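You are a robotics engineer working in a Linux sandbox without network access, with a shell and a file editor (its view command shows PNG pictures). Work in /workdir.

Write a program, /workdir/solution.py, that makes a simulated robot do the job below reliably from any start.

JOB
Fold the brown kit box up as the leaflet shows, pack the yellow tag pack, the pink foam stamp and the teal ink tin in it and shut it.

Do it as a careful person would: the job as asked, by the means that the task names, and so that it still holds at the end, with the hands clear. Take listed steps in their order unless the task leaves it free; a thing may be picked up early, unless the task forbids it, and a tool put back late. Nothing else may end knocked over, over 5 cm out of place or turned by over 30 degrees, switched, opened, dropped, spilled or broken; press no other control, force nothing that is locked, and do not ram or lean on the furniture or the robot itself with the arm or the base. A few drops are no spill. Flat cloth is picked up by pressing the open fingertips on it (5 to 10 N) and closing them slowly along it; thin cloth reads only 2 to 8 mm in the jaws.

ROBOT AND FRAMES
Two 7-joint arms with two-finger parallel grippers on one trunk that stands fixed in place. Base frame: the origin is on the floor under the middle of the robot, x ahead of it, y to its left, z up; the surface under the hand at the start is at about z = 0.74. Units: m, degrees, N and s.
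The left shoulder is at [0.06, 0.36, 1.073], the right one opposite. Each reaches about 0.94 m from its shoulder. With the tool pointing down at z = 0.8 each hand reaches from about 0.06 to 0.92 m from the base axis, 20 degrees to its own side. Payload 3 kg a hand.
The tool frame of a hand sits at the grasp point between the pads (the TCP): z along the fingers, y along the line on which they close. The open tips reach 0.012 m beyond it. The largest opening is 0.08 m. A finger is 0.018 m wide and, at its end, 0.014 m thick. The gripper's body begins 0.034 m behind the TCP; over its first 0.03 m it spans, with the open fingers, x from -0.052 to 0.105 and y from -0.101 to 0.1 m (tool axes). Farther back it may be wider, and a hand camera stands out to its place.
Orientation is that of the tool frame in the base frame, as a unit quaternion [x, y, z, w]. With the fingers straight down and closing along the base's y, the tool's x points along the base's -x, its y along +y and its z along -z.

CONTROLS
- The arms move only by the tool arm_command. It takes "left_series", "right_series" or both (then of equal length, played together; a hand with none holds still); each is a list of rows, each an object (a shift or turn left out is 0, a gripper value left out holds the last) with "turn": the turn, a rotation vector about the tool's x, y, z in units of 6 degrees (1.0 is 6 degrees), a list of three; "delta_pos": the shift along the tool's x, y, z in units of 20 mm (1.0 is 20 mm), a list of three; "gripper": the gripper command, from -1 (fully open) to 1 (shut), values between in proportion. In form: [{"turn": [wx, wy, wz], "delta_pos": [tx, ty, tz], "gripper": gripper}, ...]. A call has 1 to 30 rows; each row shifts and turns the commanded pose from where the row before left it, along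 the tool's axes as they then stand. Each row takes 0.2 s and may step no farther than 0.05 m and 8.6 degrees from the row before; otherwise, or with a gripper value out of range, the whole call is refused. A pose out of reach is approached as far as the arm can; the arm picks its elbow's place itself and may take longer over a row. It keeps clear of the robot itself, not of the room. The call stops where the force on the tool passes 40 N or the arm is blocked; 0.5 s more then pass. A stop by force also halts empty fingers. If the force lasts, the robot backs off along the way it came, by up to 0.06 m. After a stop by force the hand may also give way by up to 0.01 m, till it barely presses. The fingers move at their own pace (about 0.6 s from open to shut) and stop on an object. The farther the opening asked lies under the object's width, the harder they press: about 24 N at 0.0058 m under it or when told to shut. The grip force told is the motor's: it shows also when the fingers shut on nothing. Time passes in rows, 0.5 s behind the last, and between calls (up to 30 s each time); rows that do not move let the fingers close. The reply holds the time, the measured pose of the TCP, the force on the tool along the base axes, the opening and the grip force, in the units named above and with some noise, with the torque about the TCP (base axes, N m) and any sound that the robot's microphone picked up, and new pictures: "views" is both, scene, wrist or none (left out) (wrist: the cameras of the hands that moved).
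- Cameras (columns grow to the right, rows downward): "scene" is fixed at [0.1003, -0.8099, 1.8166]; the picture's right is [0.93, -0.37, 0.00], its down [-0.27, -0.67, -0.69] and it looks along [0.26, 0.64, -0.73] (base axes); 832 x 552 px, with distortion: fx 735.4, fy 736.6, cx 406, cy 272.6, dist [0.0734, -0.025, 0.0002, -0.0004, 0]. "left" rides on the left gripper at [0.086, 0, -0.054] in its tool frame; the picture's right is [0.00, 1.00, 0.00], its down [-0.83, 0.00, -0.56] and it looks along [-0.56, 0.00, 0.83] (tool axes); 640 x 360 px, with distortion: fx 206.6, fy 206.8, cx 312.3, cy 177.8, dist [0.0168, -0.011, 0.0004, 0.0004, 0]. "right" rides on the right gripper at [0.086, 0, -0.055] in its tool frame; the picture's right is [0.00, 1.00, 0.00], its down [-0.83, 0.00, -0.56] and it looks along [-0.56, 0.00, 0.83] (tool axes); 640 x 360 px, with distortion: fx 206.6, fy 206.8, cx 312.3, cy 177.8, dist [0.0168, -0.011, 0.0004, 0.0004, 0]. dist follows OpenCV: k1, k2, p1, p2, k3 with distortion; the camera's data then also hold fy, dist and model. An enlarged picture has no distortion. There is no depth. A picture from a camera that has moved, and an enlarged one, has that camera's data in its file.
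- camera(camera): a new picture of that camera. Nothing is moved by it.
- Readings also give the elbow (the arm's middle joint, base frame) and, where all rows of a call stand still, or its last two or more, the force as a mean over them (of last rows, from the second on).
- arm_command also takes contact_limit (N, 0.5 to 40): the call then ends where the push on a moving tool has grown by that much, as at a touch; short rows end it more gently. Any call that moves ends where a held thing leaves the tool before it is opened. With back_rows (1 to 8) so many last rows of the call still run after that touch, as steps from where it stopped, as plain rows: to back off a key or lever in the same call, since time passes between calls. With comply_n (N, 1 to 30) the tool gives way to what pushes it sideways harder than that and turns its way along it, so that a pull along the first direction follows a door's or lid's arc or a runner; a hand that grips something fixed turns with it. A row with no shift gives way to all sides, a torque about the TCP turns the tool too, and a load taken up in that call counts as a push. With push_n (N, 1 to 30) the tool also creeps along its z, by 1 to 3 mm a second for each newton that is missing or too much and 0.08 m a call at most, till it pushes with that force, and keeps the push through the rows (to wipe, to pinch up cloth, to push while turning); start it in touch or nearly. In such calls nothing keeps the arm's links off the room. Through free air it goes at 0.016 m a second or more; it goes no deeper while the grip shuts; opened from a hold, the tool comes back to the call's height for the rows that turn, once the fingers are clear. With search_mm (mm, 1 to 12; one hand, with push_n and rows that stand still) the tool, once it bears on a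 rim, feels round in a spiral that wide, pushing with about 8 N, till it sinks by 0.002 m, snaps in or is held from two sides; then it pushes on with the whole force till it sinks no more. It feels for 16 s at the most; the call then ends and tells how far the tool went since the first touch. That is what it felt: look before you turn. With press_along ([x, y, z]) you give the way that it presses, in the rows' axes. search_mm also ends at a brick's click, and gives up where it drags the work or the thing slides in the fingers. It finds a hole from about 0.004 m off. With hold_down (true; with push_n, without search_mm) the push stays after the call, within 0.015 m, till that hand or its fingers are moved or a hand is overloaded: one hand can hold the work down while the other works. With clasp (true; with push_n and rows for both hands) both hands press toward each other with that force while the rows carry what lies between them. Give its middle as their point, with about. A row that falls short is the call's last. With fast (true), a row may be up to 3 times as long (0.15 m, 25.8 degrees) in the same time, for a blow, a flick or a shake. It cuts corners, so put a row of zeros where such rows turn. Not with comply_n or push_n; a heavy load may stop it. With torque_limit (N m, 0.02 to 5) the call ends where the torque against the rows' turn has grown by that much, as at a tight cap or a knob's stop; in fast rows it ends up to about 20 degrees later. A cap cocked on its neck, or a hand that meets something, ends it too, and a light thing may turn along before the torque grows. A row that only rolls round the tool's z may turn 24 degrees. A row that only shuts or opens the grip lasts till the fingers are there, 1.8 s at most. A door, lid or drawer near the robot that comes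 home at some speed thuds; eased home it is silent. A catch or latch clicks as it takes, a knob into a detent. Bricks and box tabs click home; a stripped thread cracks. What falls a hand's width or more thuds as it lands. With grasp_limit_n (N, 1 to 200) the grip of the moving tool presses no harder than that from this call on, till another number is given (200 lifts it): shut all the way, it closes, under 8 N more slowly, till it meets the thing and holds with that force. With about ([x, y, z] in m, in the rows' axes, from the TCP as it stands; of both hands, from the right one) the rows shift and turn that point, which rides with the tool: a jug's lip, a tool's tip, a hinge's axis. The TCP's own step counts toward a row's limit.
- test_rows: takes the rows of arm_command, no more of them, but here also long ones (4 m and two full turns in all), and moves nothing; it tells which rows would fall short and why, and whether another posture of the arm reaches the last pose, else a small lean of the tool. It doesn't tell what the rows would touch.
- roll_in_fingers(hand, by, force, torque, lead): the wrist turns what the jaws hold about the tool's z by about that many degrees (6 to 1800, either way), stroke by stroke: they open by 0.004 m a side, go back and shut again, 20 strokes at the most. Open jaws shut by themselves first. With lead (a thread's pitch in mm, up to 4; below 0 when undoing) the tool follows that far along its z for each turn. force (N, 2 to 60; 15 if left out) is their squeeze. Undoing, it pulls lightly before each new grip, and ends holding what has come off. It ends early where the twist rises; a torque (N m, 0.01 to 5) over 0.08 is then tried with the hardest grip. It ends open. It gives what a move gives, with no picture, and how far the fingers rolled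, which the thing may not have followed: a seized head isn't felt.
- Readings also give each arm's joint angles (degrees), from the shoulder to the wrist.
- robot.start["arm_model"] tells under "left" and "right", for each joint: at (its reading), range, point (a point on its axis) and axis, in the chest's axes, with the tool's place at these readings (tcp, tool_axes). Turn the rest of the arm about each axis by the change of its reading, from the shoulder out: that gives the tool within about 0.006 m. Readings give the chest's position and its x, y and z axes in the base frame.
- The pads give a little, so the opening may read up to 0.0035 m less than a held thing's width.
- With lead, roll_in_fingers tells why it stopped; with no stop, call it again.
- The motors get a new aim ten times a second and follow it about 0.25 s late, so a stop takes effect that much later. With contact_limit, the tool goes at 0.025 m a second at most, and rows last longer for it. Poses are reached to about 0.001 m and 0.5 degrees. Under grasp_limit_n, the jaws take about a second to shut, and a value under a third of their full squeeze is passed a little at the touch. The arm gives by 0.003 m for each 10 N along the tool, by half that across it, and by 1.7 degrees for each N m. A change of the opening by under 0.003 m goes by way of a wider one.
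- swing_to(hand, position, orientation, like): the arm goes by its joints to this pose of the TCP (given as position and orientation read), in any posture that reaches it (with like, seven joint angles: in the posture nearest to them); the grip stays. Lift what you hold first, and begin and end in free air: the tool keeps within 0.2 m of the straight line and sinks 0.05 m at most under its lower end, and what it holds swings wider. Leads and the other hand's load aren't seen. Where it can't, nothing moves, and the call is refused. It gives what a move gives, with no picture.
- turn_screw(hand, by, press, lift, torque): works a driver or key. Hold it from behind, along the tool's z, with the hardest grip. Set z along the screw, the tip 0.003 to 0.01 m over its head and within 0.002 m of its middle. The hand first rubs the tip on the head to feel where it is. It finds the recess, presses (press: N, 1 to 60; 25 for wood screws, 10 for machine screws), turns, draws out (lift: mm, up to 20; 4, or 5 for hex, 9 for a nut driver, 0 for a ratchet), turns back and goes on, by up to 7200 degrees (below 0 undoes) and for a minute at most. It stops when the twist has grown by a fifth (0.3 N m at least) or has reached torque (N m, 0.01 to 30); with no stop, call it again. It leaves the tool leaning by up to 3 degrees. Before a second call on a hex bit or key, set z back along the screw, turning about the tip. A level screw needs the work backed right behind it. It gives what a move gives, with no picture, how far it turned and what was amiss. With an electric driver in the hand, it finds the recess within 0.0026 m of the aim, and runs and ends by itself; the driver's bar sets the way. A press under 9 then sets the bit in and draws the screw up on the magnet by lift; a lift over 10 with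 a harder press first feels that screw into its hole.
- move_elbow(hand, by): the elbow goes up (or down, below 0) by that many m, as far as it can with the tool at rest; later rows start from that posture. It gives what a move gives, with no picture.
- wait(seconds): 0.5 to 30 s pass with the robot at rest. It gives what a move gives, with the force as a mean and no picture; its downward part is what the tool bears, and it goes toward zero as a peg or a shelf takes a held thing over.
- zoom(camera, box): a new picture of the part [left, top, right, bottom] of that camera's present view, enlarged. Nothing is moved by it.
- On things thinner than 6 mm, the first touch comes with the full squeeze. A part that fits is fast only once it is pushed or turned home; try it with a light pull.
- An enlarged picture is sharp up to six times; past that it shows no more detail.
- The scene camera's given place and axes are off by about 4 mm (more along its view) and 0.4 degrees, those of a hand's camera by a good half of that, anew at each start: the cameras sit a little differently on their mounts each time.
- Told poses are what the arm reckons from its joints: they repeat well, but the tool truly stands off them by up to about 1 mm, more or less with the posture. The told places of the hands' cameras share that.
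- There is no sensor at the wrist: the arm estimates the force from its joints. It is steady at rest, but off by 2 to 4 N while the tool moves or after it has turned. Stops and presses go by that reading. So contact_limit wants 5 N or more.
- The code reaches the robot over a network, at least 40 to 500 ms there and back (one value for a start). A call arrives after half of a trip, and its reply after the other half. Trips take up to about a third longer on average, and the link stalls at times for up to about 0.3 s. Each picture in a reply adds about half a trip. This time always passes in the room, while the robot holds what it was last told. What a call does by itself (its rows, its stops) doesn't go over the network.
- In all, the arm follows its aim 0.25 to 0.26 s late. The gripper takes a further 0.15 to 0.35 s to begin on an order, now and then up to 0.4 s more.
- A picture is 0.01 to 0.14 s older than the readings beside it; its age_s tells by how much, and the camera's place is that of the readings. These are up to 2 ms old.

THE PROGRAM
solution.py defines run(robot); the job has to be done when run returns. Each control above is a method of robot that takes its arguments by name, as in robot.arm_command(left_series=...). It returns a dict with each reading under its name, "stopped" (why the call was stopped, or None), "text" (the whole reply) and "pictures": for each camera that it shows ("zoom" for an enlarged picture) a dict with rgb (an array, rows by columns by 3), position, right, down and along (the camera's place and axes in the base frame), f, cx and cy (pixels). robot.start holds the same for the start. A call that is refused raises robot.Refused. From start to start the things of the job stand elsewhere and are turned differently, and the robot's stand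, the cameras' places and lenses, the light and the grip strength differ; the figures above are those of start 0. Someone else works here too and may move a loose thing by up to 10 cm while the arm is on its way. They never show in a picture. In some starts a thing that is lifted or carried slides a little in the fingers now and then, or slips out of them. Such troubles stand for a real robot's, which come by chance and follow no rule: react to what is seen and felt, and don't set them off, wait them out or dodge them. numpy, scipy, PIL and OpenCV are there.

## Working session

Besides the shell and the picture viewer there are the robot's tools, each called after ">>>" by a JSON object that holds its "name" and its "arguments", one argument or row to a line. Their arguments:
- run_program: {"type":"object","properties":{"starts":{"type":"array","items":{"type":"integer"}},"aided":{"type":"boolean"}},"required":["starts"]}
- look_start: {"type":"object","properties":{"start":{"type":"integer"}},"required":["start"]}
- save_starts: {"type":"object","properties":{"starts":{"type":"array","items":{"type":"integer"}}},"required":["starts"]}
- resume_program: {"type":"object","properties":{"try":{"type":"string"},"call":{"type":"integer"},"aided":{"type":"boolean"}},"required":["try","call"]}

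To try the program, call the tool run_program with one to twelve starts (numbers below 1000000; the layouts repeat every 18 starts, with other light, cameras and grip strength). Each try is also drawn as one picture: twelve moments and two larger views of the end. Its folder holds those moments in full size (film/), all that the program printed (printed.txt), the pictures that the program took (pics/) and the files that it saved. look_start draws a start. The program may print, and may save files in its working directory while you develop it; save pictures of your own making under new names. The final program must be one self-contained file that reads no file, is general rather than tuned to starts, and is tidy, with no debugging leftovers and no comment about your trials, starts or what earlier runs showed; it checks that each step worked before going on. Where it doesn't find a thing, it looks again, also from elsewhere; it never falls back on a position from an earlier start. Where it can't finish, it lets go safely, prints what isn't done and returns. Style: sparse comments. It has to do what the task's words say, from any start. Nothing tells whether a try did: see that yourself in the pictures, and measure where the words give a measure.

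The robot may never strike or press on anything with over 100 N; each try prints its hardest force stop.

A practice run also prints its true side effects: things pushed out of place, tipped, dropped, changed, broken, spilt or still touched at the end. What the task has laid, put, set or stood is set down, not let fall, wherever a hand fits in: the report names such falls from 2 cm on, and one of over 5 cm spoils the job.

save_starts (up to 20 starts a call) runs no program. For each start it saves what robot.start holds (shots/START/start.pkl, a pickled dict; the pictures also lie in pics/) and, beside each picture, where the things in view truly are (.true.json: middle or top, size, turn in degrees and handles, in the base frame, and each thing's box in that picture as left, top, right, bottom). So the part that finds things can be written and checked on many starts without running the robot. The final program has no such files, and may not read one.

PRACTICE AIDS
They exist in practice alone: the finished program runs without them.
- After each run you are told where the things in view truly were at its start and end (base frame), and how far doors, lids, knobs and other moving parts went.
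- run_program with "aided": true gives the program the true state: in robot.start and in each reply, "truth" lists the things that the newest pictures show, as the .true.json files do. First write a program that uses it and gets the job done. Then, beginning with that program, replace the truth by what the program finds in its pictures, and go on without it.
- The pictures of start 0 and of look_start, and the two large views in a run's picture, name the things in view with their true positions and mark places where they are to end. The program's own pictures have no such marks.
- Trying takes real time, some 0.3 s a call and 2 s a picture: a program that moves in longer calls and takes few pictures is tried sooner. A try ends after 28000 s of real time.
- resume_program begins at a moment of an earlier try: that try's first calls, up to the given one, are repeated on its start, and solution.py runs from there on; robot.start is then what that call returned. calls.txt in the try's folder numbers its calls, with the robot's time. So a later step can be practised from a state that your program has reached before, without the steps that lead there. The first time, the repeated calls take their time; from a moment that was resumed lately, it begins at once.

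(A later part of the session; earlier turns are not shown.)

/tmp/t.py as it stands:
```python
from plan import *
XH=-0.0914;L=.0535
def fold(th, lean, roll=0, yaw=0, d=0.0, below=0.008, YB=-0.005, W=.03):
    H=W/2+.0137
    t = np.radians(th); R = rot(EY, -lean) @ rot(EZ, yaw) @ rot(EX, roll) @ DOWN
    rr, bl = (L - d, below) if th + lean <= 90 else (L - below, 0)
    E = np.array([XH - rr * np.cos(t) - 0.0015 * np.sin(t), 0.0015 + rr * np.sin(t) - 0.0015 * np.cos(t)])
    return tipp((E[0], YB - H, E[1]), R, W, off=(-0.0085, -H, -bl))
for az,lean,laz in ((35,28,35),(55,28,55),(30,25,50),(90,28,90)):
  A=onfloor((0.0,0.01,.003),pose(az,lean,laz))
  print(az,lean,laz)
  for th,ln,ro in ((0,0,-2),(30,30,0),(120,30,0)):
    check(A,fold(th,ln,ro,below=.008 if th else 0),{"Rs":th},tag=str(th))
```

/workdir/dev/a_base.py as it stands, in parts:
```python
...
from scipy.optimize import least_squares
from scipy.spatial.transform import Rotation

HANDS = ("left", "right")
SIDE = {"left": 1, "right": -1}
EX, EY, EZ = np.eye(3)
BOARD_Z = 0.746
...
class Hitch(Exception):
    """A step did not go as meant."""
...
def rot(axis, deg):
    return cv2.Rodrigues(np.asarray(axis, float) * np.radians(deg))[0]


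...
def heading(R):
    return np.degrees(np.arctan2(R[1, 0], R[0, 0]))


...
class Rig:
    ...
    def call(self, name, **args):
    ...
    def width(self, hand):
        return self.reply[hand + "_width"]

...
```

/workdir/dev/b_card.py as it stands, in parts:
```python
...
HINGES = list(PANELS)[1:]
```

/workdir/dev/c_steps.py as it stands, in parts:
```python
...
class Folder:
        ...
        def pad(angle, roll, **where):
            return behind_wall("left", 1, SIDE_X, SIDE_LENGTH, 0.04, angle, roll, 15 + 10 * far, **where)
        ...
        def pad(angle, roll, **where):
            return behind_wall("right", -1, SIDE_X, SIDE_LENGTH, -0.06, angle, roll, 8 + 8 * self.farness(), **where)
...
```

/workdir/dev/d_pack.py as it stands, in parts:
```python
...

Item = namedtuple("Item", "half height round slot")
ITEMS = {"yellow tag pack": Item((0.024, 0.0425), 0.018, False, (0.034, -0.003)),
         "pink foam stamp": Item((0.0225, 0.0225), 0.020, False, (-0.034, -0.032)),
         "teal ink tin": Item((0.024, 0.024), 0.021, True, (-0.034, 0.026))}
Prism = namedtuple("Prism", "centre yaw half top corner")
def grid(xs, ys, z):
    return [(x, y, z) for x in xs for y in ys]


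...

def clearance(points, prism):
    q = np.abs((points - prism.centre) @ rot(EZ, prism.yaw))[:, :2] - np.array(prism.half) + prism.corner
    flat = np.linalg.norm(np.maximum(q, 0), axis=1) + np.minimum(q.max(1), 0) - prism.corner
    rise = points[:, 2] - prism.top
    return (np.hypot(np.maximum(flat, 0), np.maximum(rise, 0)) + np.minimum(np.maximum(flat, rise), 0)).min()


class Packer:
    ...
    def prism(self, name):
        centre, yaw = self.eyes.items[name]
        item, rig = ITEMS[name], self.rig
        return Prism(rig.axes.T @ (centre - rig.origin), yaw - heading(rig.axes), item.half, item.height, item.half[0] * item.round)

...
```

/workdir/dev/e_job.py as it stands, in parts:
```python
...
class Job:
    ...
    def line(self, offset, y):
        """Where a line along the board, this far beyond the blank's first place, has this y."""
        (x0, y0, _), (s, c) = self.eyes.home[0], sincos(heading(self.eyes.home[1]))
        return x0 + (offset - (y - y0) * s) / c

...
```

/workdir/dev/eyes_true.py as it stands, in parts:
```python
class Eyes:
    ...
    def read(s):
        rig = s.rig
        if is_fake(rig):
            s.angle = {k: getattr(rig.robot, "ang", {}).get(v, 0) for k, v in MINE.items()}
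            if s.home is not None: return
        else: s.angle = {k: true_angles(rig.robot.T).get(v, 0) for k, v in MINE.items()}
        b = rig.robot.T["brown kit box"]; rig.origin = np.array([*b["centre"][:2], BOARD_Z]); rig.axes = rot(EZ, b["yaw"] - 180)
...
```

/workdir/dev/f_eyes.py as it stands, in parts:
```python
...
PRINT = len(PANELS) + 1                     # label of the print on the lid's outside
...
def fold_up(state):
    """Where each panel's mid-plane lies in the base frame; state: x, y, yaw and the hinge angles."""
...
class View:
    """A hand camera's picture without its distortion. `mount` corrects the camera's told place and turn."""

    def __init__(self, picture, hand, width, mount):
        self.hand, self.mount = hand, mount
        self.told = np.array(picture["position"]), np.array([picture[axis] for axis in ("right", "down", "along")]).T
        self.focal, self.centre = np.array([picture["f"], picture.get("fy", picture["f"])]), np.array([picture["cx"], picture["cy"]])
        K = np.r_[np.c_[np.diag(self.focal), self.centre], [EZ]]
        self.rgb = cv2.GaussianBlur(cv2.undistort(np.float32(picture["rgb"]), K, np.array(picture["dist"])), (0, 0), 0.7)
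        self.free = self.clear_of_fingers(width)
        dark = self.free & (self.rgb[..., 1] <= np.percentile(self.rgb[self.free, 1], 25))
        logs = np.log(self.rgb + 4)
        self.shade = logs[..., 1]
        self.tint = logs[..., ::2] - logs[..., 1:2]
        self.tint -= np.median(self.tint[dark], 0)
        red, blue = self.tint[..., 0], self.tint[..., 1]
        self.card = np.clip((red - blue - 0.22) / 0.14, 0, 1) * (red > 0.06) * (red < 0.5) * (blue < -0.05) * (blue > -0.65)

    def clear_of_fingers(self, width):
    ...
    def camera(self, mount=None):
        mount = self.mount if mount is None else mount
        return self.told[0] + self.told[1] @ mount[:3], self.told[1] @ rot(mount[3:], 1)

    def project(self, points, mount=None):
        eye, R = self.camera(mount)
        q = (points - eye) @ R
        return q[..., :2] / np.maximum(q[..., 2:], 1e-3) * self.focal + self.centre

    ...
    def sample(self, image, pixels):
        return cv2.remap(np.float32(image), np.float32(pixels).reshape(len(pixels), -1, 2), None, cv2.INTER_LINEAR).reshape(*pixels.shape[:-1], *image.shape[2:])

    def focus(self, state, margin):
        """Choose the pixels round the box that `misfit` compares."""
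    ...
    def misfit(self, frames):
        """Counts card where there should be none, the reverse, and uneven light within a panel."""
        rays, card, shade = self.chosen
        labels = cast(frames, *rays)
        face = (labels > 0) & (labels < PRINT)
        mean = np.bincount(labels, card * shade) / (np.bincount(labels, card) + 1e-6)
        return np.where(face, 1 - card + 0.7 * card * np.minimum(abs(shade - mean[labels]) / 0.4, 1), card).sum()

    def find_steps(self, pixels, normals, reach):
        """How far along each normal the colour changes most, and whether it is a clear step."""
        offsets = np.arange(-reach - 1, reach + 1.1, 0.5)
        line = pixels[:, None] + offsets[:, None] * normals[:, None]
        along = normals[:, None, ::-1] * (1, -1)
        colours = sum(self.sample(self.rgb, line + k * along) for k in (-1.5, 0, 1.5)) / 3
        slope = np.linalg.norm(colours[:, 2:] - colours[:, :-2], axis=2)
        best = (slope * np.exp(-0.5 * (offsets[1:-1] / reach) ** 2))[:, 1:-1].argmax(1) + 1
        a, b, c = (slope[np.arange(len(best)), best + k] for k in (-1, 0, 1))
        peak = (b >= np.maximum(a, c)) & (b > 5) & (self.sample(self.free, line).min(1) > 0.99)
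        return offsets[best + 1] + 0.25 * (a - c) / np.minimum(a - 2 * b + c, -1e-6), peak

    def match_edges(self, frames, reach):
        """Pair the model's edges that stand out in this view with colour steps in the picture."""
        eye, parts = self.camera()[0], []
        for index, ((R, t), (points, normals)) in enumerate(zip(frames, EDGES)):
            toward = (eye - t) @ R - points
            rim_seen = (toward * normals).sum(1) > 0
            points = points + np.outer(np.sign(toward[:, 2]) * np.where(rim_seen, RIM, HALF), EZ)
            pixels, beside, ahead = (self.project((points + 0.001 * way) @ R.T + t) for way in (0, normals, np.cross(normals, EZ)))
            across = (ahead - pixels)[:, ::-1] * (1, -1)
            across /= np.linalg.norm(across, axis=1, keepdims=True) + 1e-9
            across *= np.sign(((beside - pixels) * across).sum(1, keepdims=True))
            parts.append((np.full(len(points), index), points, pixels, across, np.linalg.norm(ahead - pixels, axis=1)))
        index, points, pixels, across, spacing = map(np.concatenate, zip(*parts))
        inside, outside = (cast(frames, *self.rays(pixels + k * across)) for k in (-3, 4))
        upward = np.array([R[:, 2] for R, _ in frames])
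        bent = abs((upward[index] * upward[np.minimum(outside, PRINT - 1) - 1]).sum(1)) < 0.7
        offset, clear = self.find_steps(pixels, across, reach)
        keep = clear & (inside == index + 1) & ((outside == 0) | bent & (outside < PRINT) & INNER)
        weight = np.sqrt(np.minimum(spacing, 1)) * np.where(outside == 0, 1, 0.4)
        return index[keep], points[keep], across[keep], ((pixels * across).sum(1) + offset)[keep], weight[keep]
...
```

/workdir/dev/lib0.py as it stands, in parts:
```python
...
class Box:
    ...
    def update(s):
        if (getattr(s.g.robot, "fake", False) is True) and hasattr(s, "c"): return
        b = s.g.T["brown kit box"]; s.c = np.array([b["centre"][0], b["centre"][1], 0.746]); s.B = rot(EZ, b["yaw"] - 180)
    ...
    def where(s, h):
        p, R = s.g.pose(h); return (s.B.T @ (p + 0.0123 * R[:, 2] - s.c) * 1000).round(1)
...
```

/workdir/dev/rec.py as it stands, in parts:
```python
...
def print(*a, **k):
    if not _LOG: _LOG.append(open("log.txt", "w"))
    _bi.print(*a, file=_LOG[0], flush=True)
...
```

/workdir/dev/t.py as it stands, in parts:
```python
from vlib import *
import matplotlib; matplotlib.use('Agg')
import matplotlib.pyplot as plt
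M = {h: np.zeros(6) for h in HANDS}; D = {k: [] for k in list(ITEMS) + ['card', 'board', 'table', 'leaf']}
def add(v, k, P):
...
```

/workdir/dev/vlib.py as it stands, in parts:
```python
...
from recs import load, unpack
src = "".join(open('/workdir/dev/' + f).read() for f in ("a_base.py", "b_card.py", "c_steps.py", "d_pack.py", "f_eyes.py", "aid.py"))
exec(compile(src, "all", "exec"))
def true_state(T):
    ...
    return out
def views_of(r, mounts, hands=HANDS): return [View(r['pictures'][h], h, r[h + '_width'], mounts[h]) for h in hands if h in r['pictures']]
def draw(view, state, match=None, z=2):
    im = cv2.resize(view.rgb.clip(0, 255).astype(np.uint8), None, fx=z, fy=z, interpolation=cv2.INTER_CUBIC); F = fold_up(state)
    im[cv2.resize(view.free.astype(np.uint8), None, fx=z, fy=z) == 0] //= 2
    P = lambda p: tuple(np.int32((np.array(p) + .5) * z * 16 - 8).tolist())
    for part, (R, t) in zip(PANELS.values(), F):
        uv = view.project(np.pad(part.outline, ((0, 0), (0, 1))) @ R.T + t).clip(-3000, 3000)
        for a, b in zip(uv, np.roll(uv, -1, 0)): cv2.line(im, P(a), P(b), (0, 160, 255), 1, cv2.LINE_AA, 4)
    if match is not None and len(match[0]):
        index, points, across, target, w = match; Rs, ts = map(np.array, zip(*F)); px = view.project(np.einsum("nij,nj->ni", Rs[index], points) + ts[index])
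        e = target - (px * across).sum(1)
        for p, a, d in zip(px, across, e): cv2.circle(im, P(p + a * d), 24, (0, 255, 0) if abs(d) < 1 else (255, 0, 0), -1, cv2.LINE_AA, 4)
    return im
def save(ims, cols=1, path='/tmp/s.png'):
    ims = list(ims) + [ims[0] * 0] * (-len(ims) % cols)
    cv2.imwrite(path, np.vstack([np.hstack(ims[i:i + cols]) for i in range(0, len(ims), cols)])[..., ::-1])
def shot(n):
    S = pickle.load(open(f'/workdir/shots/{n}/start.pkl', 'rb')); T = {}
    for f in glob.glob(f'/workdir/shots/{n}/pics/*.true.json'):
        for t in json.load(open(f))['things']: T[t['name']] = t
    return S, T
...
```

View /tmp/s.png

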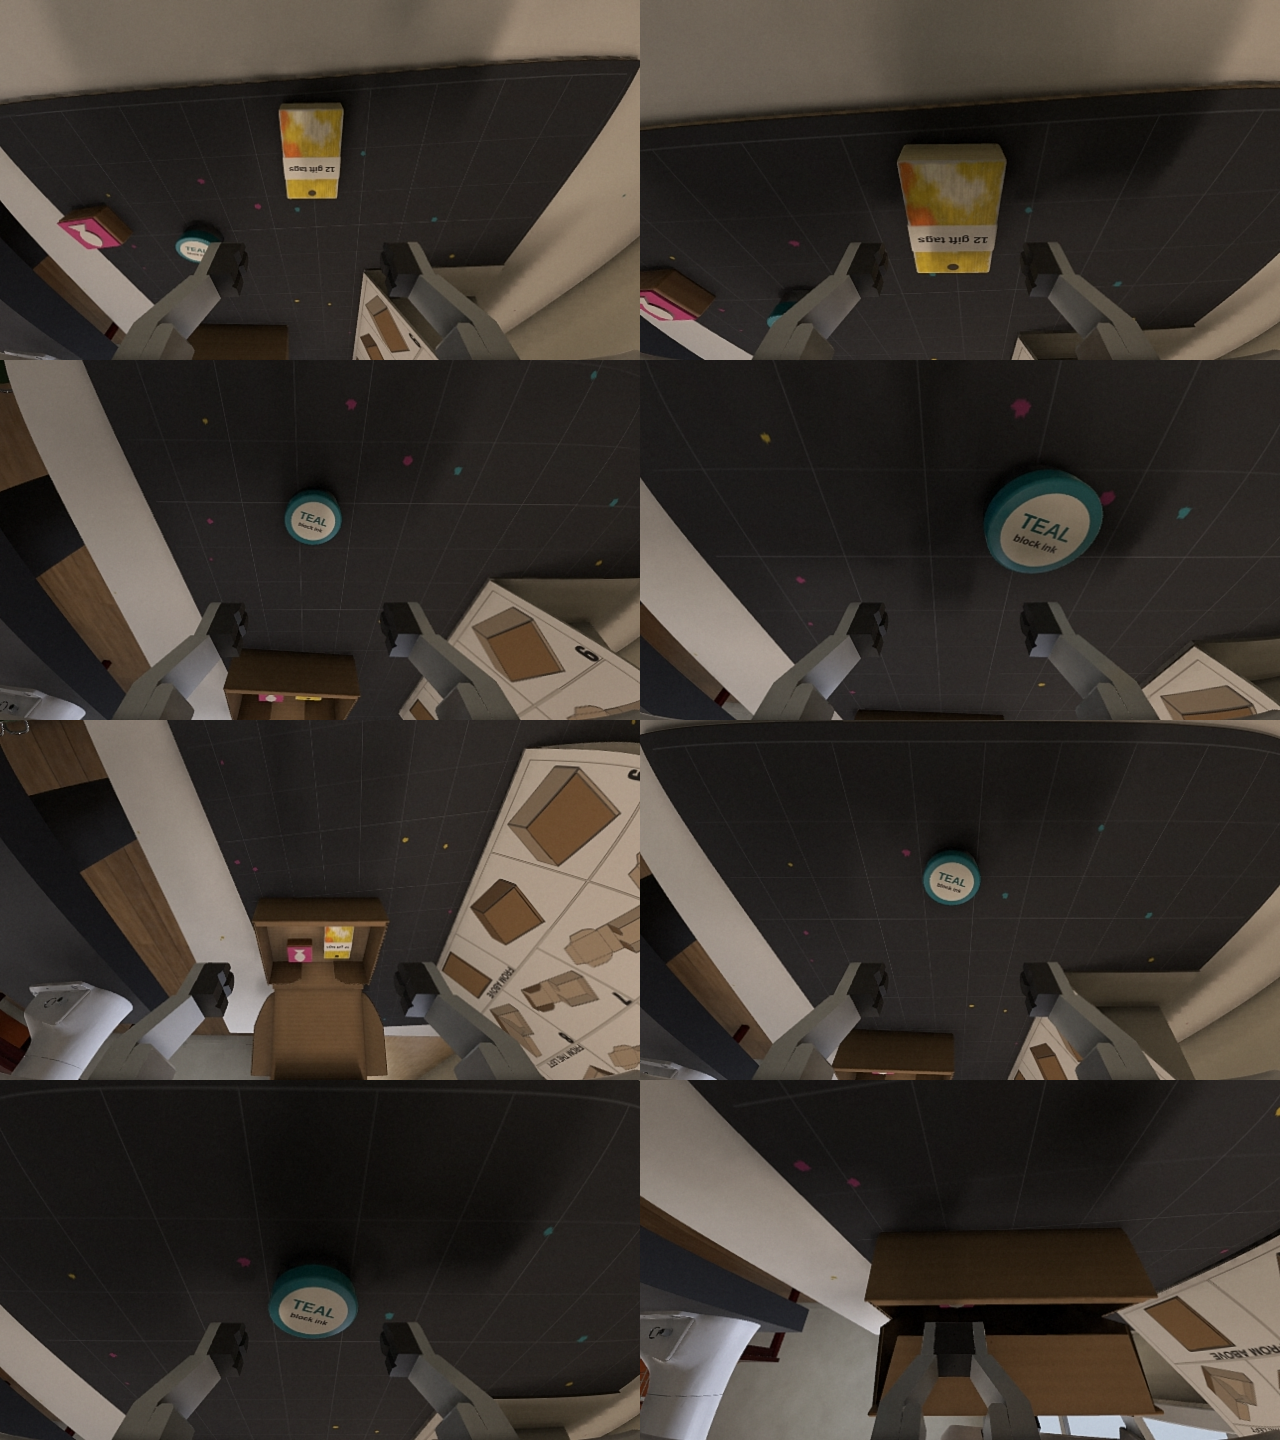

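View /tmp/s1.png

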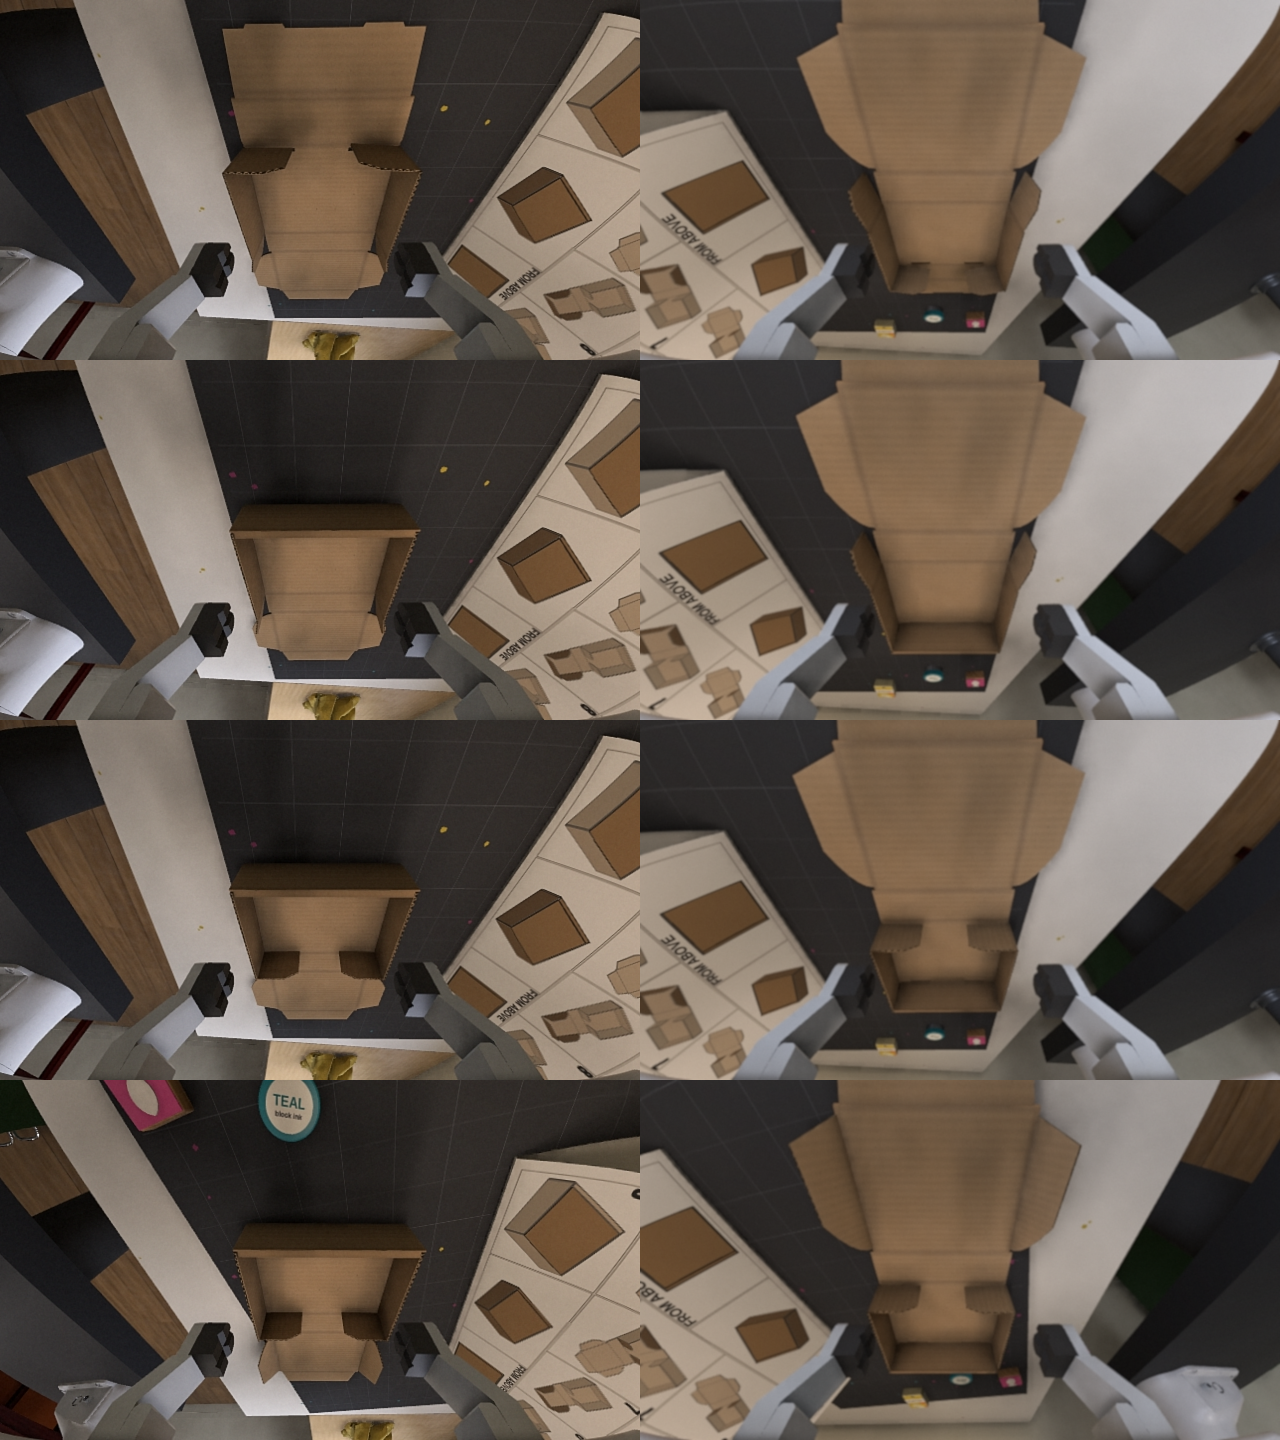

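```bash
cd /workdir/dev; python3 - <<'E'
s=open('t.py').read()
s=s.replace("import matplotlib; matplotlib.use('Agg')\nimport matplotlib.pyplot as plt\n","")
s=s[:s.index("fig, ax")]+'''
A = np.full((560, 560, 3), 255, np.uint8); Bm = A.copy()
for g in np.arange(-1.5, 1.6, .5):
    p = int(280 + g * 170)
    for I in (A, Bm): cv2.line(I, (p, 0), (p, 559), (200,) * 3); cv2.line(I, (0, p), (559, p), (200,) * 3)
for k, col in zip(D, ((220, 200, 0), (255, 0, 200), (0, 180, 180), (140, 70, 0), (0, 0, 0), (0, 0, 255), (0, 200, 0))):
    d = np.concatenate(D[k]); ix = lambda x: np.clip(280 + x * 170, 0, 559).astype(int)
    A[ix(-d[:, 1]), ix(d[:, 0])] = col; Bm[ix(1 - d[:, 2]), ix(d[:, 0] - d[:, 1])] = col
    print(k, np.percentile(d, [1, 10, 50, 90, 99], axis=0).T.round(2).tolist())
save([A, Bm], 2)
'''
open('t.py','w').write(s)
E
python3 t.py
```

```text
yellow tag pack [[0.0, 0.03, 0.08, 0.16, 0.47], [-1.25, -1.06, -0.43, -0.09, -0.05], [0.51, 1.09, 1.3, 1.45, 1.52]]
pink foam stamp [[0.02, 0.05, 0.44, 0.88, 0.93], [-0.09, -0.06, 0.15, 0.42, 0.46], [-0.05, 0.4, 0.8, 1.39, 1.48]]
teal ink tin [[-0.77, -0.36, -0.05, 0.02, 0.04], [-0.11, -0.09, -0.05, 0.01, 0.06], [0.2, 0.86, 1.31, 1.47, 1.55]]
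card [[0.1, 0.15, 0.17, 0.19, 0.2], [-0.32, -0.3, -0.28, -0.25, -0.16], [0.68, 0.87, 1.04, 1.14, 1.22]]
board [[-0.07, -0.04, -0.02, 0.01, 0.31], [-0.02, 0.0, 0.03, 0.08, 0.22], [-0.31, -0.13, 0.04, 0.2, 0.3]]
table [[-0.05, -0.02, 0.01, 0.02, 0.08], [-0.11, -0.07, -0.04, 0.0, 0.08], [0.88, 1.12, 1.35, 1.49, 1.6]]
leaf [[0.0, 0.02, 0.05, 0.25, 0.27], [-0.41, -0.37, -0.09, -0.06, -0.02], [0.42, 0.67, 1.28, 1.48, 1.56]]
```

View /tmp/s.png

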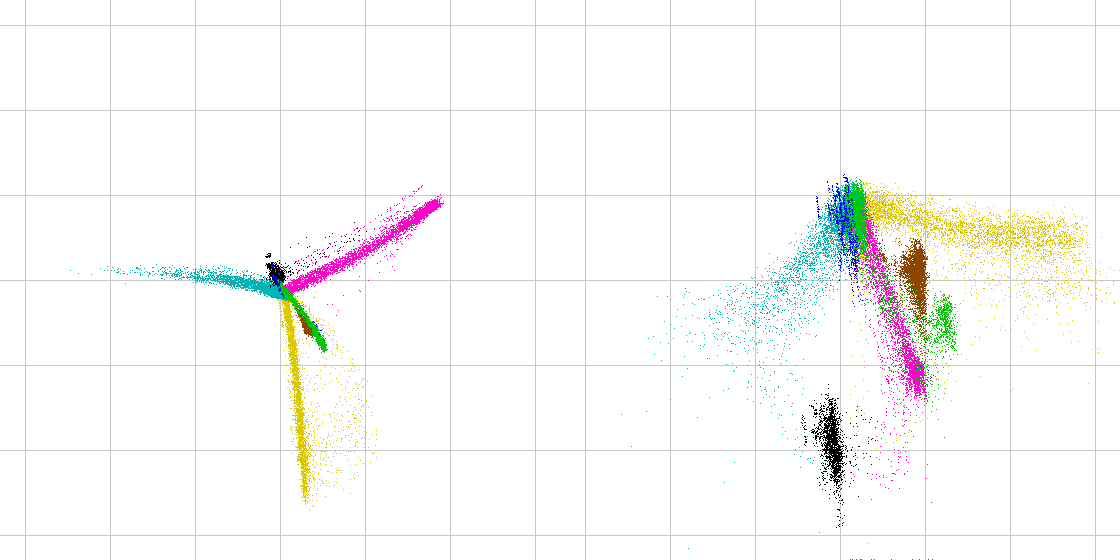

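View /tmp/s1.png

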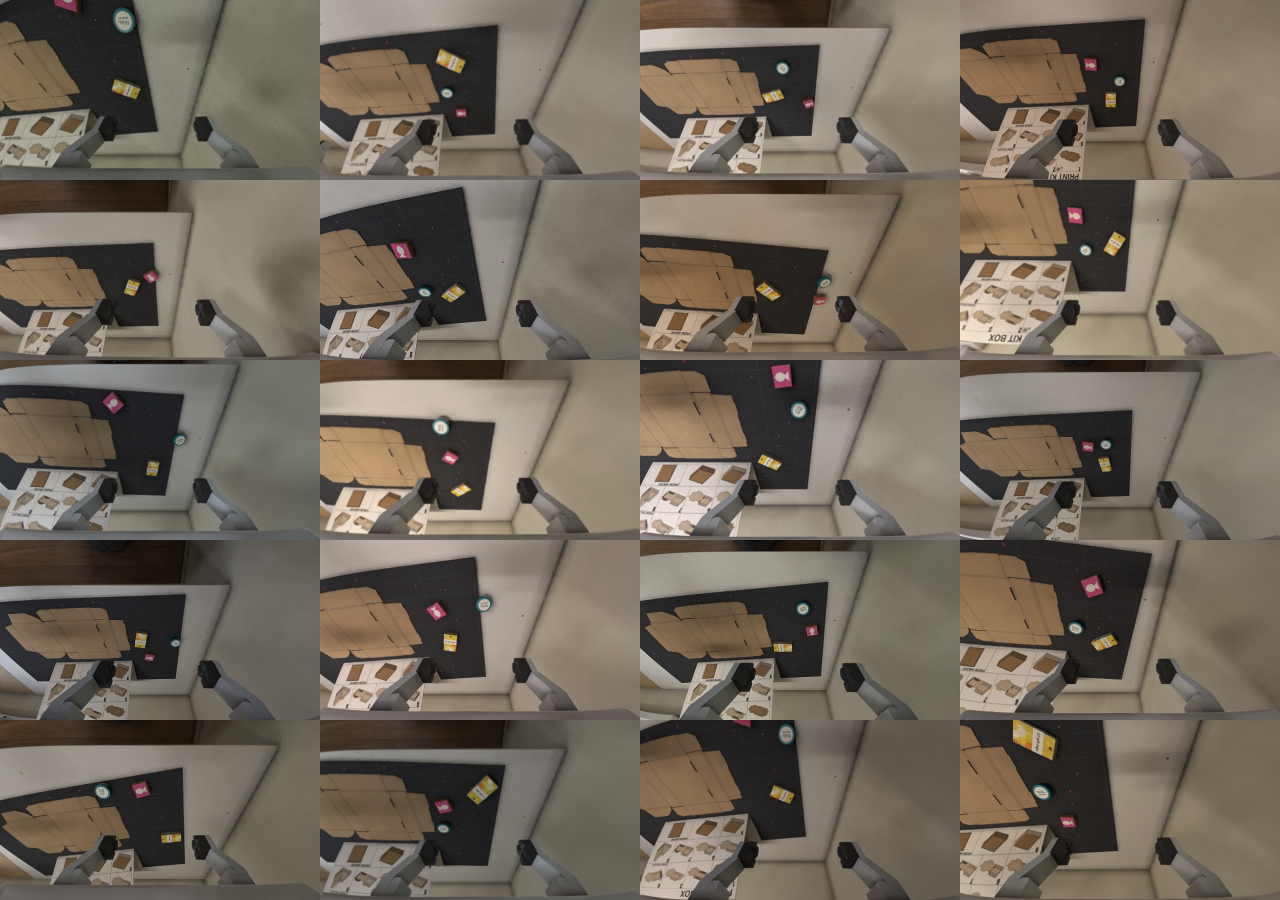

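```bash
cd /workdir/dev
python3 - <<'E'
s=open('f_eyes.py').read()
s=s.replace('''        self.shade = logs[..., 1]
        self.tint = logs[..., ::2] - logs[..., 1:2]
        self.tint -= np.median(self.tint[dark], 0)
        red, blue = self.tint[..., 0], self.tint[..., 1]
        self.card = np.clip((red - blue - 0.22) / 0.14, 0, 1) * (red > 0.06) * (red < 0.5) * (blue < -0.05) * (blue > -0.65)
''','''        logs -= np.median(logs[dark], 0)        # relative to the black board, which takes out the colour cast
        self.shade = shade = logs[..., 1]
        red, blue = logs[..., 0] - shade, logs[..., 2] - shade
        self.card = np.clip((red - blue - 0.22) / 0.14, 0, 1) * (red > 0.06) * (red < 0.5) * (blue < -0.05) * (red + blue > -0.4)
        self.colour = {"pink": (red > 0.3) & (blue > 0.03), "teal": (red < -0.2) & (shade > -0.1), "yellow": (red + blue < -0.33) & (red > -0.1) & (shade > 0.6),
                       "white": (shade > 0.8) & (red < 0.12), "brown": self.card > 0.5}
''')
a=s.index("        offset, clear = self.find_steps(pixels, across, reach)")
s=s[:a]+'''        seen = (inside == index + 1) & ((outside == 0) | bent & (outside < PRINT))
        seen &= self.sample(self.free, pixels[:, None] + reach * across[:, None] * [[-1.3], [1.3]]).min(1) > 0.99
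        offset, clear = self.find_steps(pixels, across, reach)
        weight = clear * np.sqrt(np.minimum(spacing, 1)) * np.where(outside == 0, 1, 0.4)
        return [values[seen] for values in (index, points, across, (pixels * across).sum(1) + offset, weight)]

    def edge_errors(self, match, frames, mount=None):
        index, points, across, target, _ = match
        Rs, ts = map(np.array, zip(*frames))
        return (self.project(np.einsum("nij,nj->ni", Rs[index], points) + ts[index], mount) * across).sum(1) - target

    def match_item(self, item, colour, middle, span, pitch, yaws):
        """The best place for the item's top face on a level grid round `middle`: (score, place, yaw)."""
        steps = np.arange(-round(span / pitch), round(span / pitch) + 1) * pitch
        places = middle + np.dstack([*np.meshgrid(steps, steps), np.zeros((len(steps),) * 2)])
        pixels = self.project(places + item.height * EZ)
        seen, own, white = (self.sample(mask & self.free, pixels) for mask in (True, self.colour[colour], self.colour["white"] & ~self.colour[colour]))
        steps = np.arange(-round(0.058 / pitch), round(0.058 / pitch) + 1) * pitch
        best = (0, middle, 0)
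        for yaw in yaws:
            depth = -outline_distance(np.dstack(np.meshgrid(steps, steps)) @ rot(EZ, yaw)[:2, :2], item.half, item.corner)
            face, core, rim = (np.clip(0.5 + (depth - inset) / pitch, 0, 1) for inset in (0, 0.0055, -0.007))
            terms = ((own, 3 * face - rim), (white, 1.3 * face + 0.7 * core), (seen, -face), (own, face))
            *parts, share = (cv2.filter2D(image, -1, np.float32(kernel / face.sum()), borderType=cv2.BORDER_CONSTANT) for image, kernel in terms)
            score = sum(parts) * np.minimum(share / 0.2, 1)
            at = np.unravel_index(score.argmax(), score.shape)
            best = max(best, (score[at], places[at], yaw), key=lambda option: option[0])
        return best

    def find_item(self, item, colour, middle, span):
        yaws = np.arange(0, item.symmetry, 15)
        _, place, yaw = self.match_item(item, colour, middle, span, 0.004, yaws)
        return self.match_item(item, colour, place, 0.066, 0.001, yaw + np.arange(-10, 11, 2) if len(yaws) > 1 else yaws)


def fit_edges(views, state, spread, mounts=None):
    """Fit the state, and the cameras' mounts if given, to the edges; `spread` tells how far each value may stray.

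    Also gives the share of the model's edges that the pictures bear out.
    """
    mounts = mounts or {}
    start = np.r_[state, np.zeros(6 * len(mounts))]
    scale = np.r_[spread, (0.0015, 0.0015, 0.0015, 0.2, 0.2, 0.2) * len(mounts)]

    def unpack(step):
        values = start + step * scale
        return values[:len(state)], dict(zip(mounts, values[len(state):].reshape(-1, 6)))

    def errors(step):
        state, tried = unpack(step)
        frames = fold_up(state)
        return np.concatenate([view.edge_errors(match, frames, tried.get(view.hand)) for view, match in zip(views, matches)])
    step = np.zeros(len(start))
    for reach in (6, 4, 3):
        matches = [view.match_edges(fold_up(unpack(step)[0]), reach) for view in views]
        weight = np.concatenate([match[-1] for match in matches])
        step = least_squares(lambda step: np.r_[weight * np.arctan(errors(step)) / 1.5, step], step, method="lm", max_nfev=10 * len(step)).x
        mounts.update(unpack(step)[1])
    _DBG[:] = matches  #D
    return unpack(step)[0], ((weight > 0) & (abs(errors(step)) < 1.2)).sum() / max(len(weight), 100)
_DBG = []  #D


def with_angles(state, angles):
    return np.r_[state[:3], [angles.get(hinge, now) for hinge, now in zip(HINGES, state[3:])]]


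def fit_regions(views, state, outcomes, span):
    """Coarse fit: try each outcome, slide the box about and run the hinges that may have moved through their range."""
    def cost(state):
        frames = fold_up(state)
        return sum(view.misfit(frames) for view in views)

    def slide(state, stride):
        least = cost(state)
        while stride > 0.0015:
            tries = [state + np.pad(sign * stride * way, (0, len(HINGES))) for way in np.diag([1, 1, 250]) for sign in (1, -1)]
            costs = [cost(tried) for tried in tries]
            if min(costs) < least:
                state, least = tries[np.argmin(costs)], min(costs)
            else:
                stride /= 2
        return state
    for view in views:
        view.focus(state, 0.08 + span)
    shifts = np.arange(-round(span / 0.05), round(span / 0.05) + 1) * 0.05
    starts = [with_angles(state, outcome) + np.pad((dx, dy), (0, len(state) - 2)) for outcome in [{}, *outcomes] for dx in shifts for dy in shifts]
    state = min((slide(start, 0.008 + span / 8) for start in sorted(starts, key=cost)[:3]), key=cost)
    for hinge in [hinge for hinge in HINGES if any(hinge in outcome for outcome in outcomes)]:
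        now = state[3 + HINGES.index(hinge)]
        angles = [now, *range(-24 if "ear" in hinge else 0, 97, 6)]
        state = with_angles(state, {hinge: min(angles, key=lambda a: cost(with_angles(state, {hinge: a})) + min(0.5 * abs(a - now), 15))})
    return slide(state, 0.002)


class Eyes:
    """Keeps track of the box's place (in the rig), its hinge angles, the items and the board."""

    def __init__(self, rig):
        self.rig, self.mounts = rig, {hand: np.zeros(6) for hand in HANDS}
        self.angle, self.fixed, self.items = dict.fromkeys(HINGES, 0.0), {}, {}
        self.board = self.leaflet = None

    def look(self, *hands, pictures=None):
        pictures = pictures or {hand: self.rig.call("camera", camera=hand)["pictures"][hand] for hand in hands}
        return [View(pictures[hand], hand, self.rig.width(hand), self.mounts) for hand in hands]

    def state(self):
        return with_angles(np.r_[self.rig.origin[:2], heading(self.rig.axes), list(self.angle.values())], self.fixed)

    def adopt(self, state):
        self.rig.origin, self.rig.axes = np.array([state[0], state[1], BOARD_Z]), rot(EZ, state[2])
        self.angle = dict(zip(HINGES, state[3:]))

    def spread(self, loose=()):
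        return np.r_[0.01, 0.01, 3, [0.05 if hinge in self.fixed else 4 if hinge in loose else 0.5 for hinge in HINGES]]

    def locate(self, views, outcomes=(), spans=(0, 0.15)):
        """Find the box near its last place, else farther off; `outcomes` are the hinge angles that it may have now."""
        outcomes = [{hinge: angle for hinge, angle in outcome.items() if hinge not in self.fixed} for outcome in outcomes]
        for span in spans:
            state = fit_regions(views, self.state(), outcomes, span)
            state, support = fit_edges(views, state, self.spread(set().union(*outcomes)))
            self.support = support  #D
            if support > 0.5:
                self.adopt(state)
                return True
        return False

    def calibrate(self, views):
        """Views of the flat blank with the hands turned different ways show how the cameras sit on them."""
        state, support = fit_edges(views, self.state(), self.spread() * np.r_[1, 1, 1, [0.1] * len(HINGES)], self.mounts)
        self.support = support  #D
        if support > 0.75:
            self.adopt(state)
        else:
            self.mounts.update({hand: np.zeros(6) for hand in HANDS})

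    def find_board(self, views):
        """The board's near edge beside the blank, and how far beyond it the leaflet's foot stands."""
        rig, ys = self.rig, np.arange(-0.2, 0.16, 0.01)

        def border(xs):
            found = []
            for view in views:
                pixels = view.project(np.array(grid(xs, ys, 0)).reshape(len(xs), -1, 3) @ rig.axes.T + rig.origin)
                light = view.sample(view.rgb[..., 2], pixels)
                rise = (light[4:] - light[:-4]) * (view.sample(view.free, pixels) > 0.99)[4:] * (light[:-4] > 0)
                found += [(y, xs[i + 2]) for y, i, most in zip(ys, rise.argmax(0), rise.max(0)) if most > 0.2 * np.median(view.rgb[view.colour["white"]])]
            if len(found) < 10:
                raise Hitch("the board's edge or the leaflet is not to be seen")
            y, x = np.array(found).T
            slope, at = theilslopes(x, y, method="joint")[:2]
            return at, np.degrees(-np.arctan(slope))
        (edge, turn), (leaflet, _) = border(np.arange(-0.148, -0.3, -0.001)), border(np.arange(0.148, 0.3, 0.001))
        self.board, self.leaflet = (rig.origin + edge * rig.axes[:, 0], rig.axes @ rot(EZ, turn)), leaflet - edge

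    def find_items(self, views, names=ITEMS):
        """Note where these items are seen; gives their names."""
        rig, seen = self.rig, set()
        for name in names:
            item = ITEMS[name]
            score, place, yaw = max((view.find_item(item, item.colour, rig.origin + (0, 0.25, 0), 0.45) for view in views), key=lambda found: found[0])
            self.scores = {**getattr(self, "scores", {}), name: score}  #D
            if score > 0.4:
                self.items[name] = place, yaw
                seen.add(name)
        return seen
'''
s=s.replace('''    def __init__(self, picture, hand, width, mount):
        self.hand, self.mount = hand, mount''','''    def __init__(self, picture, hand, width, mounts):
        self.hand, self.mounts = hand, mounts''').replace("mount = self.mount if mount is None else mount","mount = self.mounts[self.hand] if mount is None else mount").replace("`mount` corrects the camera's told place and turn","`mounts` correct the cameras' told places and turns")
s=s.replace(" & (b > 5) & (self.sample(self.free, line).min(1) > 0.99)"," & (b > 5)")
open('f_eyes.py','w').write(s)
s=open('a_base.py').read()
s=s.replace("from scipy.spatial.transform import Rotation\n","from scipy.spatial.transform import Rotation\nfrom scipy.stats import theilslopes\n")
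open('a_base.py','w').write(s)
s=open('d_pack.py').read()
s=s.replace('''Item = namedtuple("Item", "half height round slot")
ITEMS = {"yellow tag pack": Item((0.024, 0.0425), 0.018, False, (0.034, -0.003)),
         "pink foam stamp": Item((0.0225, 0.0225), 0.020, False, (-0.034, -0.032)),
         "teal ink tin": Item((0.024, 0.024), 0.021, True, (-0.034, 0.026))}''','''Item = namedtuple("Item", "colour half corner height symmetry slot")
ITEMS = {"yellow tag pack": Item("yellow", (0.024, 0.0425), 0, 0.018, 180, (0.034, -0.003)),
         "pink foam stamp": Item("pink", (0.0225, 0.0225), 0, 0.020, 90, (-0.034, -0.032)),
         "teal ink tin": Item("teal", (0.024, 0.024), 0.024, 0.021, 10, (-0.034, 0.026))}''')
s=s.replace('''def clearance(points, prism):
    q = np.abs((points - prism.centre) @ rot(EZ, prism.yaw))[:, :2] - np.array(prism.half) + prism.corner
    flat = np.linalg.norm(np.maximum(q, 0), axis=1) + np.minimum(q.max(1), 0) - prism.corner
''','''def outline_distance(points, half, corner):
    """Signed distance from a rectangle with round corners."""
    q = np.abs(points) - half + corner
    return np.linalg.norm(np.maximum(q, 0), axis=-1) + np.minimum(q.max(-1), 0) - corner


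def clearance(points, prism):
    flat = outline_distance(((points - prism.centre) @ rot(EZ, prism.yaw))[:, :2], prism.half, prism.corner)
''')
open('d_pack.py','w').write(s)
s=open('vlib.py').read()
s=s.replace("mounts[h]) for h in hands","mounts) for h in hands").replace("for p, a, d in zip(px, across, e): cv2.circle(im, P(p + a * d), 24, (0, 255, 0) if abs(d) < 1 else (255, 0, 0)","for p, a, d, ww in zip(px, across, e, w): cv2.circle(im, P(p + a * d * (ww > 0)), 24, (255, 255, 0) if ww == 0 else (0, 255, 0) if abs(d) < 1.2 else (255, 0, 0)")
s+='''
class R0:
    def __init__(s): s.origin = np.array([.62, 0, BOARD_Z]); s.axes = np.eye(3)
'''
open('vlib.py','w').write(s)
E
cat > sb.py <<'E'
from vlib import *
for n in map(int, sys.argv[1:]):
    S, T = shot(n); tr = true_state(T); rig = R0(); eyes = Eyes(rig); V = views_of(S, eyes.mounts); t0 = time.time()
    ok = eyes.locate(V, spans=(0.2,)); d = eyes.state() - tr; o = f'{n} {ok} {eyes.support:.2f} {(d[:2]*1000).round(1)} {d[2]:.1f} t{time.time()-t0:.1f}'
    try:
        eyes.find_board(V); B = rot(EZ, tr[2]); o += f' edge {1000*((eyes.board[0] - [*tr[:2], 0]) @ B)[0]:.0f} {heading(eyes.board[1]) - tr[2]:.1f} leaf {1000*eyes.leaflet:.0f}'
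    except Hitch as h: o += ' noedge'
    t0 = time.time(); seen = eyes.find_items(V)
    for k in ITEMS:
        o += f' {k[0]}{eyes.scores[k]:.2f}'
        if k in seen: o += str(((eyes.items[k][0][:2] - T[k]['centre'][:2]) * 1000).round().astype(int)).replace(' ', ',') + (f"{(eyes.items[k][1] - T[k]['yaw'] + ITEMS[k].symmetry/2) % ITEMS[k].symmetry - ITEMS[k].symmetry/2:.0f}" if k[0] != 't' else '')
    print(o, 't%.1f' % (time.time() - t0))
E
export OMP_NUM_THREADS=1; (python3 sb.py $(seq 0 17) > /tmp/a.txt 2>&1 & python3 sb.py $(seq 100 119) > /tmp/b.txt 2>&1; wait); cat /tmp/a.txt /tmp/b.txt
```

```text
Traceback (most recent call last):
  File "/workdir/dev/sb.py", line 4, in <module>
    ok = eyes.locate(V, spans=(0.2,)); d = eyes.state() - tr; o = f'{n} {ok} {eyes.support:.2f} {(d[:2]*1000).round(1)} {d[2]:.1f} t{time.time()-t0:.1f}'
  File "all", line 1062, in locate
  File "all", line 994, in fit_edges
  File "all", line 930, in match_edges
NameError: name 'RIM' is not defined. Did you mean: 'Rig'?
Traceback (most recent call last):
  File "/workdir/dev/sb.py", line 4, in <module>
    ok = eyes.locate(V, spans=(0.2,)); d = eyes.state() - tr; o = f'{n} {ok} {eyes.support:.2f} {(d[:2]*1000).round(1)} {d[2]:.1f} t{time.time()-t0:.1f}'
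  File "all", line 1062, in locate
  File "all", line 994, in fit_edges
  File "all", line 930, in match_edges
NameError: name 'RIM' is not defined. Did you mean: 'Rig'?
```

```bash
cd /workdir/dev; sed -i 's/np.where(rim_seen, RIM, HALF)/HALF * ~rim_seen/' f_eyes.py
export OMP_NUM_THREADS=1; (python3 sb.py $(seq 0 17) > /tmp/a.txt 2>&1 & python3 sb.py $(seq 100 119) > /tmp/b.txt 2>&1; wait); cat /tmp/a.txt /tmp/b.txt
```

```text
0 True 0.82 [-1.3 -3.6] -0.2 t1.3 edge -182 -0.2 leaf 350 y0.80[-1,,3]-2 p0.71[-1,-1]1 t0.79[-7,-2] t0.6
1 True 0.61 [-4.  -2.2] -0.2 t1.4 edge -183 -0.2 leaf 349 y0.77[-1,,0]-3 p0.73[1,2]-1 t0.89[1,2] t0.6
2 True 0.78 [-2.8 -1.3] 0.2 t1.1 edge -179 0.0 leaf 344 y0.77[-5,-3]-3 p0.77[-3,-2]1 t0.75[,0,-2] t0.6
3 True 0.83 [ 2.3 -3.9] 0.4 t1.2 edge -180 0.4 leaf 352 y0.78[,0,-2]-1 p0.72[-1,-4]0 t0.78[-2,-2] t0.6
4 True 0.76 [-2.9  1. ] 0.6 t1.4 edge -183 0.1 leaf 349 y0.77[-1,-7]0 p0.73[-2,-6]1 t0.67[-11,,-4] t0.6
5 True 0.61 [ 1.8 -2.1] -0.0 t1.6 noedge y0.80[,2,-3]-1 p0.74[3,0]0 t0.90[-2,-1] t0.6
6 True 0.78 [0.5 0.2] 0.0 t1.6 edge -180 0.0 leaf 350 y0.81[1,1]-1 p0.70[1,2]-1 t0.85[-1,-2] t0.6
7 True 0.68 [ 2.2 -0.8] -0.2 t1.5 edge -179 -0.2 leaf 350 y0.79[,,1,-11]0 p0.78[,4,-9]-1 t0.77[,,2,-10] t0.6
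8 True 0.75 [ 2.4 -1.6] 0.2 t1.5 edge -178 0.2 leaf 350 y0.78[,5,48]-11 p0.82[,1,-2]-1 t0.81[,0,-3] t0.6
9 True 0.86 [-1.3  0.1] -0.1 t1.2 edge -178 0.6 leaf 346 y0.74[-1,,0]0 p0.74[-1,,1]1 t0.72[-1,,1] t0.6
10 True 0.79 [-2.8 -2.3] 0.1 t1.5 noedge y0.78[-3,,1]-1 p0.79[1,2]-2 t0.81[0,2] t0.6
11 True 0.80 [ 1.9 -0. ] 0.1 t1.5 edge -177 0.1 leaf 345 y0.75[1,3]-2 p0.58[,2,-3]0 t0.76[1,1] t0.6
12 False 0.36 [-22.1  53.7] -2.1 t1.4 edge -181 -0.4 leaf 346 y0.79[-4,,0]-2 p0.56[-1,-3]1 t0.75[,0,-1] t0.6
13 True 0.84 [1.8 0.8] 0.2 t1.2 edge -178 0.2 leaf 346 y0.74[-1,,0]-2 p0.63[1,1]0 t0.72[,2,-2] t0.6
14 True 0.62 [-5.9 -2. ] -0.2 t1.3 edge -184 -0.2 leaf 349 y0.81[-2,-1]-1 p0.70[-6,-3]1 t0.62[-8,-5] t0.6
15 True 0.66 [1.  1.1] -0.4 t1.6 edge -178 0.3 leaf 348 y0.80[1,7]-1 p0.70[-2,,5]0 t0.67[-2,,2] t0.6
16 True 0.62 [ 0.8 -2.3] -0.1 t1.4 edge -180 -0.1 leaf 349 y0.80[,1,-4]-2 p0.59[22,,1]14 t0.84[,-4,-16] t0.6
17 True 0.79 [-1.1 -1.2] -0.4 t1.2 noedge y0.76[-1,,0]-2 p0.74[,0,-6]-2 t0.72[0,1] t0.6
100 True 0.77 [-1.4  1.1] 0.2 t1.6 edge -181 0.2 leaf 346 y0.76[-4,-1]-1 p0.77[-2,,0]0 t0.89[2,0] t0.6
101 True 0.55 [-2.6 -4.3] 0.5 t1.5 edge -177 0.5 leaf 341 y0.76[,1,-2]-2 p0.71[-7,-6]0 t0.74[-5,-7] t0.6
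102 True 0.85 [-3.9  0. ] -0.0 t1.3 edge -185 -0.0 leaf 348 y0.82[-6,-3]0 p0.59[-6,-2]-3 t0.79[-4,,0] t0.6
103 True 0.60 [4.2 4.2] 0.3 t1.5 edge -181 0.3 leaf 353 y0.76[4,6]-2 p0.70[4,5]0 t0.73[,-2,-10] t0.6
104 True 0.66 [ 3.7 -0.8] 0.1 t1.3 edge -179 0.1 leaf 346 y0.83[,3,-1]-2 p0.71[,3,-1]0 t0.01 t0.6
105 True 0.68 [-0.4 -2.2] -0.2 t1.6 edge -184 -0.2 leaf 356 y0.77[-4,,1]-1 p0.77[,1,-2]0 t0.68[-11,-13] t0.6
106 True 0.52 [-0.5  0.4] 0.3 t1.6 edge -186 0.3 leaf 349 y0.81[-5,-3]-1 p0.57[22,,0]6 t0.81[-12,,-8] t0.6
107 True 0.84 [ 0.4 -0.1] 0.2 t1.1 noedge y0.81[-1,-5]0 p0.75[-1,-2]0 t0.71[1,3] t0.6
108 True 0.77 [ 0.6 -2.3] -0.1 t1.4 edge -177 -0.1 leaf 345 y0.77[,1,-5]-2 p0.73[,4,-1]-1 t0.84[-2,-7] t0.6
109 True 0.73 [-4.8 -0.9] 0.4 t1.4 edge -186 0.4 leaf 348 y0.77[-11,,-3]-2 p0.64[-9,-2]-1 t0.77[-1,,2] t0.6
110 True 0.88 [0.5 0.2] -0.1 t1.2 noedge y0.78[,0,-2]-3 p0.79[1,0]1 t0.87[0,1] t0.6
111 True 0.51 [-3.3 -0.4] 0.1 t1.3 edge -181 0.1 leaf 347 y0.80[-5,-2]-2 p0.68[-3,,1]0 t0.80[,4,-2] t0.6
112 True 0.74 [-2.3 -4.7] 0.3 t1.4 edge -184 0.3 leaf 347 y0.78[-3,-6]-2 p0.65[-4,-6]-1 t0.78[,-6,-20] t0.6
113 True 0.79 [-3.2 -0.5] -0.1 t1.5 edge -178 0.4 leaf 343 y0.80[-2,-1]-1 p0.74[1,0]0 t0.90[-3,-3] t0.6
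114 True 0.74 [-2.2 -0.4] 0.2 t1.5 edge -183 0.2 leaf 347 y0.79[-2,,1]-1 p0.57[1,5]-1 t0.76[-1,,2] t0.6
115 True 0.54 [3.8 0.3] 0.6 t1.4 edge -174 0.1 leaf 347 y0.79[-2,,2]0 p0.81[4,2]-1 t0.81[1,2] t0.6
116 True 0.74 [ 0.6 -1.6] 0.1 t1.4 edge -181 0.3 leaf 349 y0.76[,1,-5]-2 p0.78[,0,-3]-1 t0.82[-1,,0] t0.6
117 True 0.56 [-7.5 -2.7] 0.2 t1.3 edge -178 0.2 leaf 338 y0.77[2,1]-2 p0.71[-8,-2]1 t0.65[-8,-1] t0.6
118 True 0.63 [ 0.6 -1.5] -0.2 t1.4 edge -180 -0.2 leaf 347 y0.78[2,0]-3 p0.10 t0.88[3,1] t0.6
119 True 0.84 [-0.3 -4.4] 0.1 t1.3 noedge y0.80[-1,-3]0 p0.60[-1,-5]0 t0.80[-2,-6] t0.6
```

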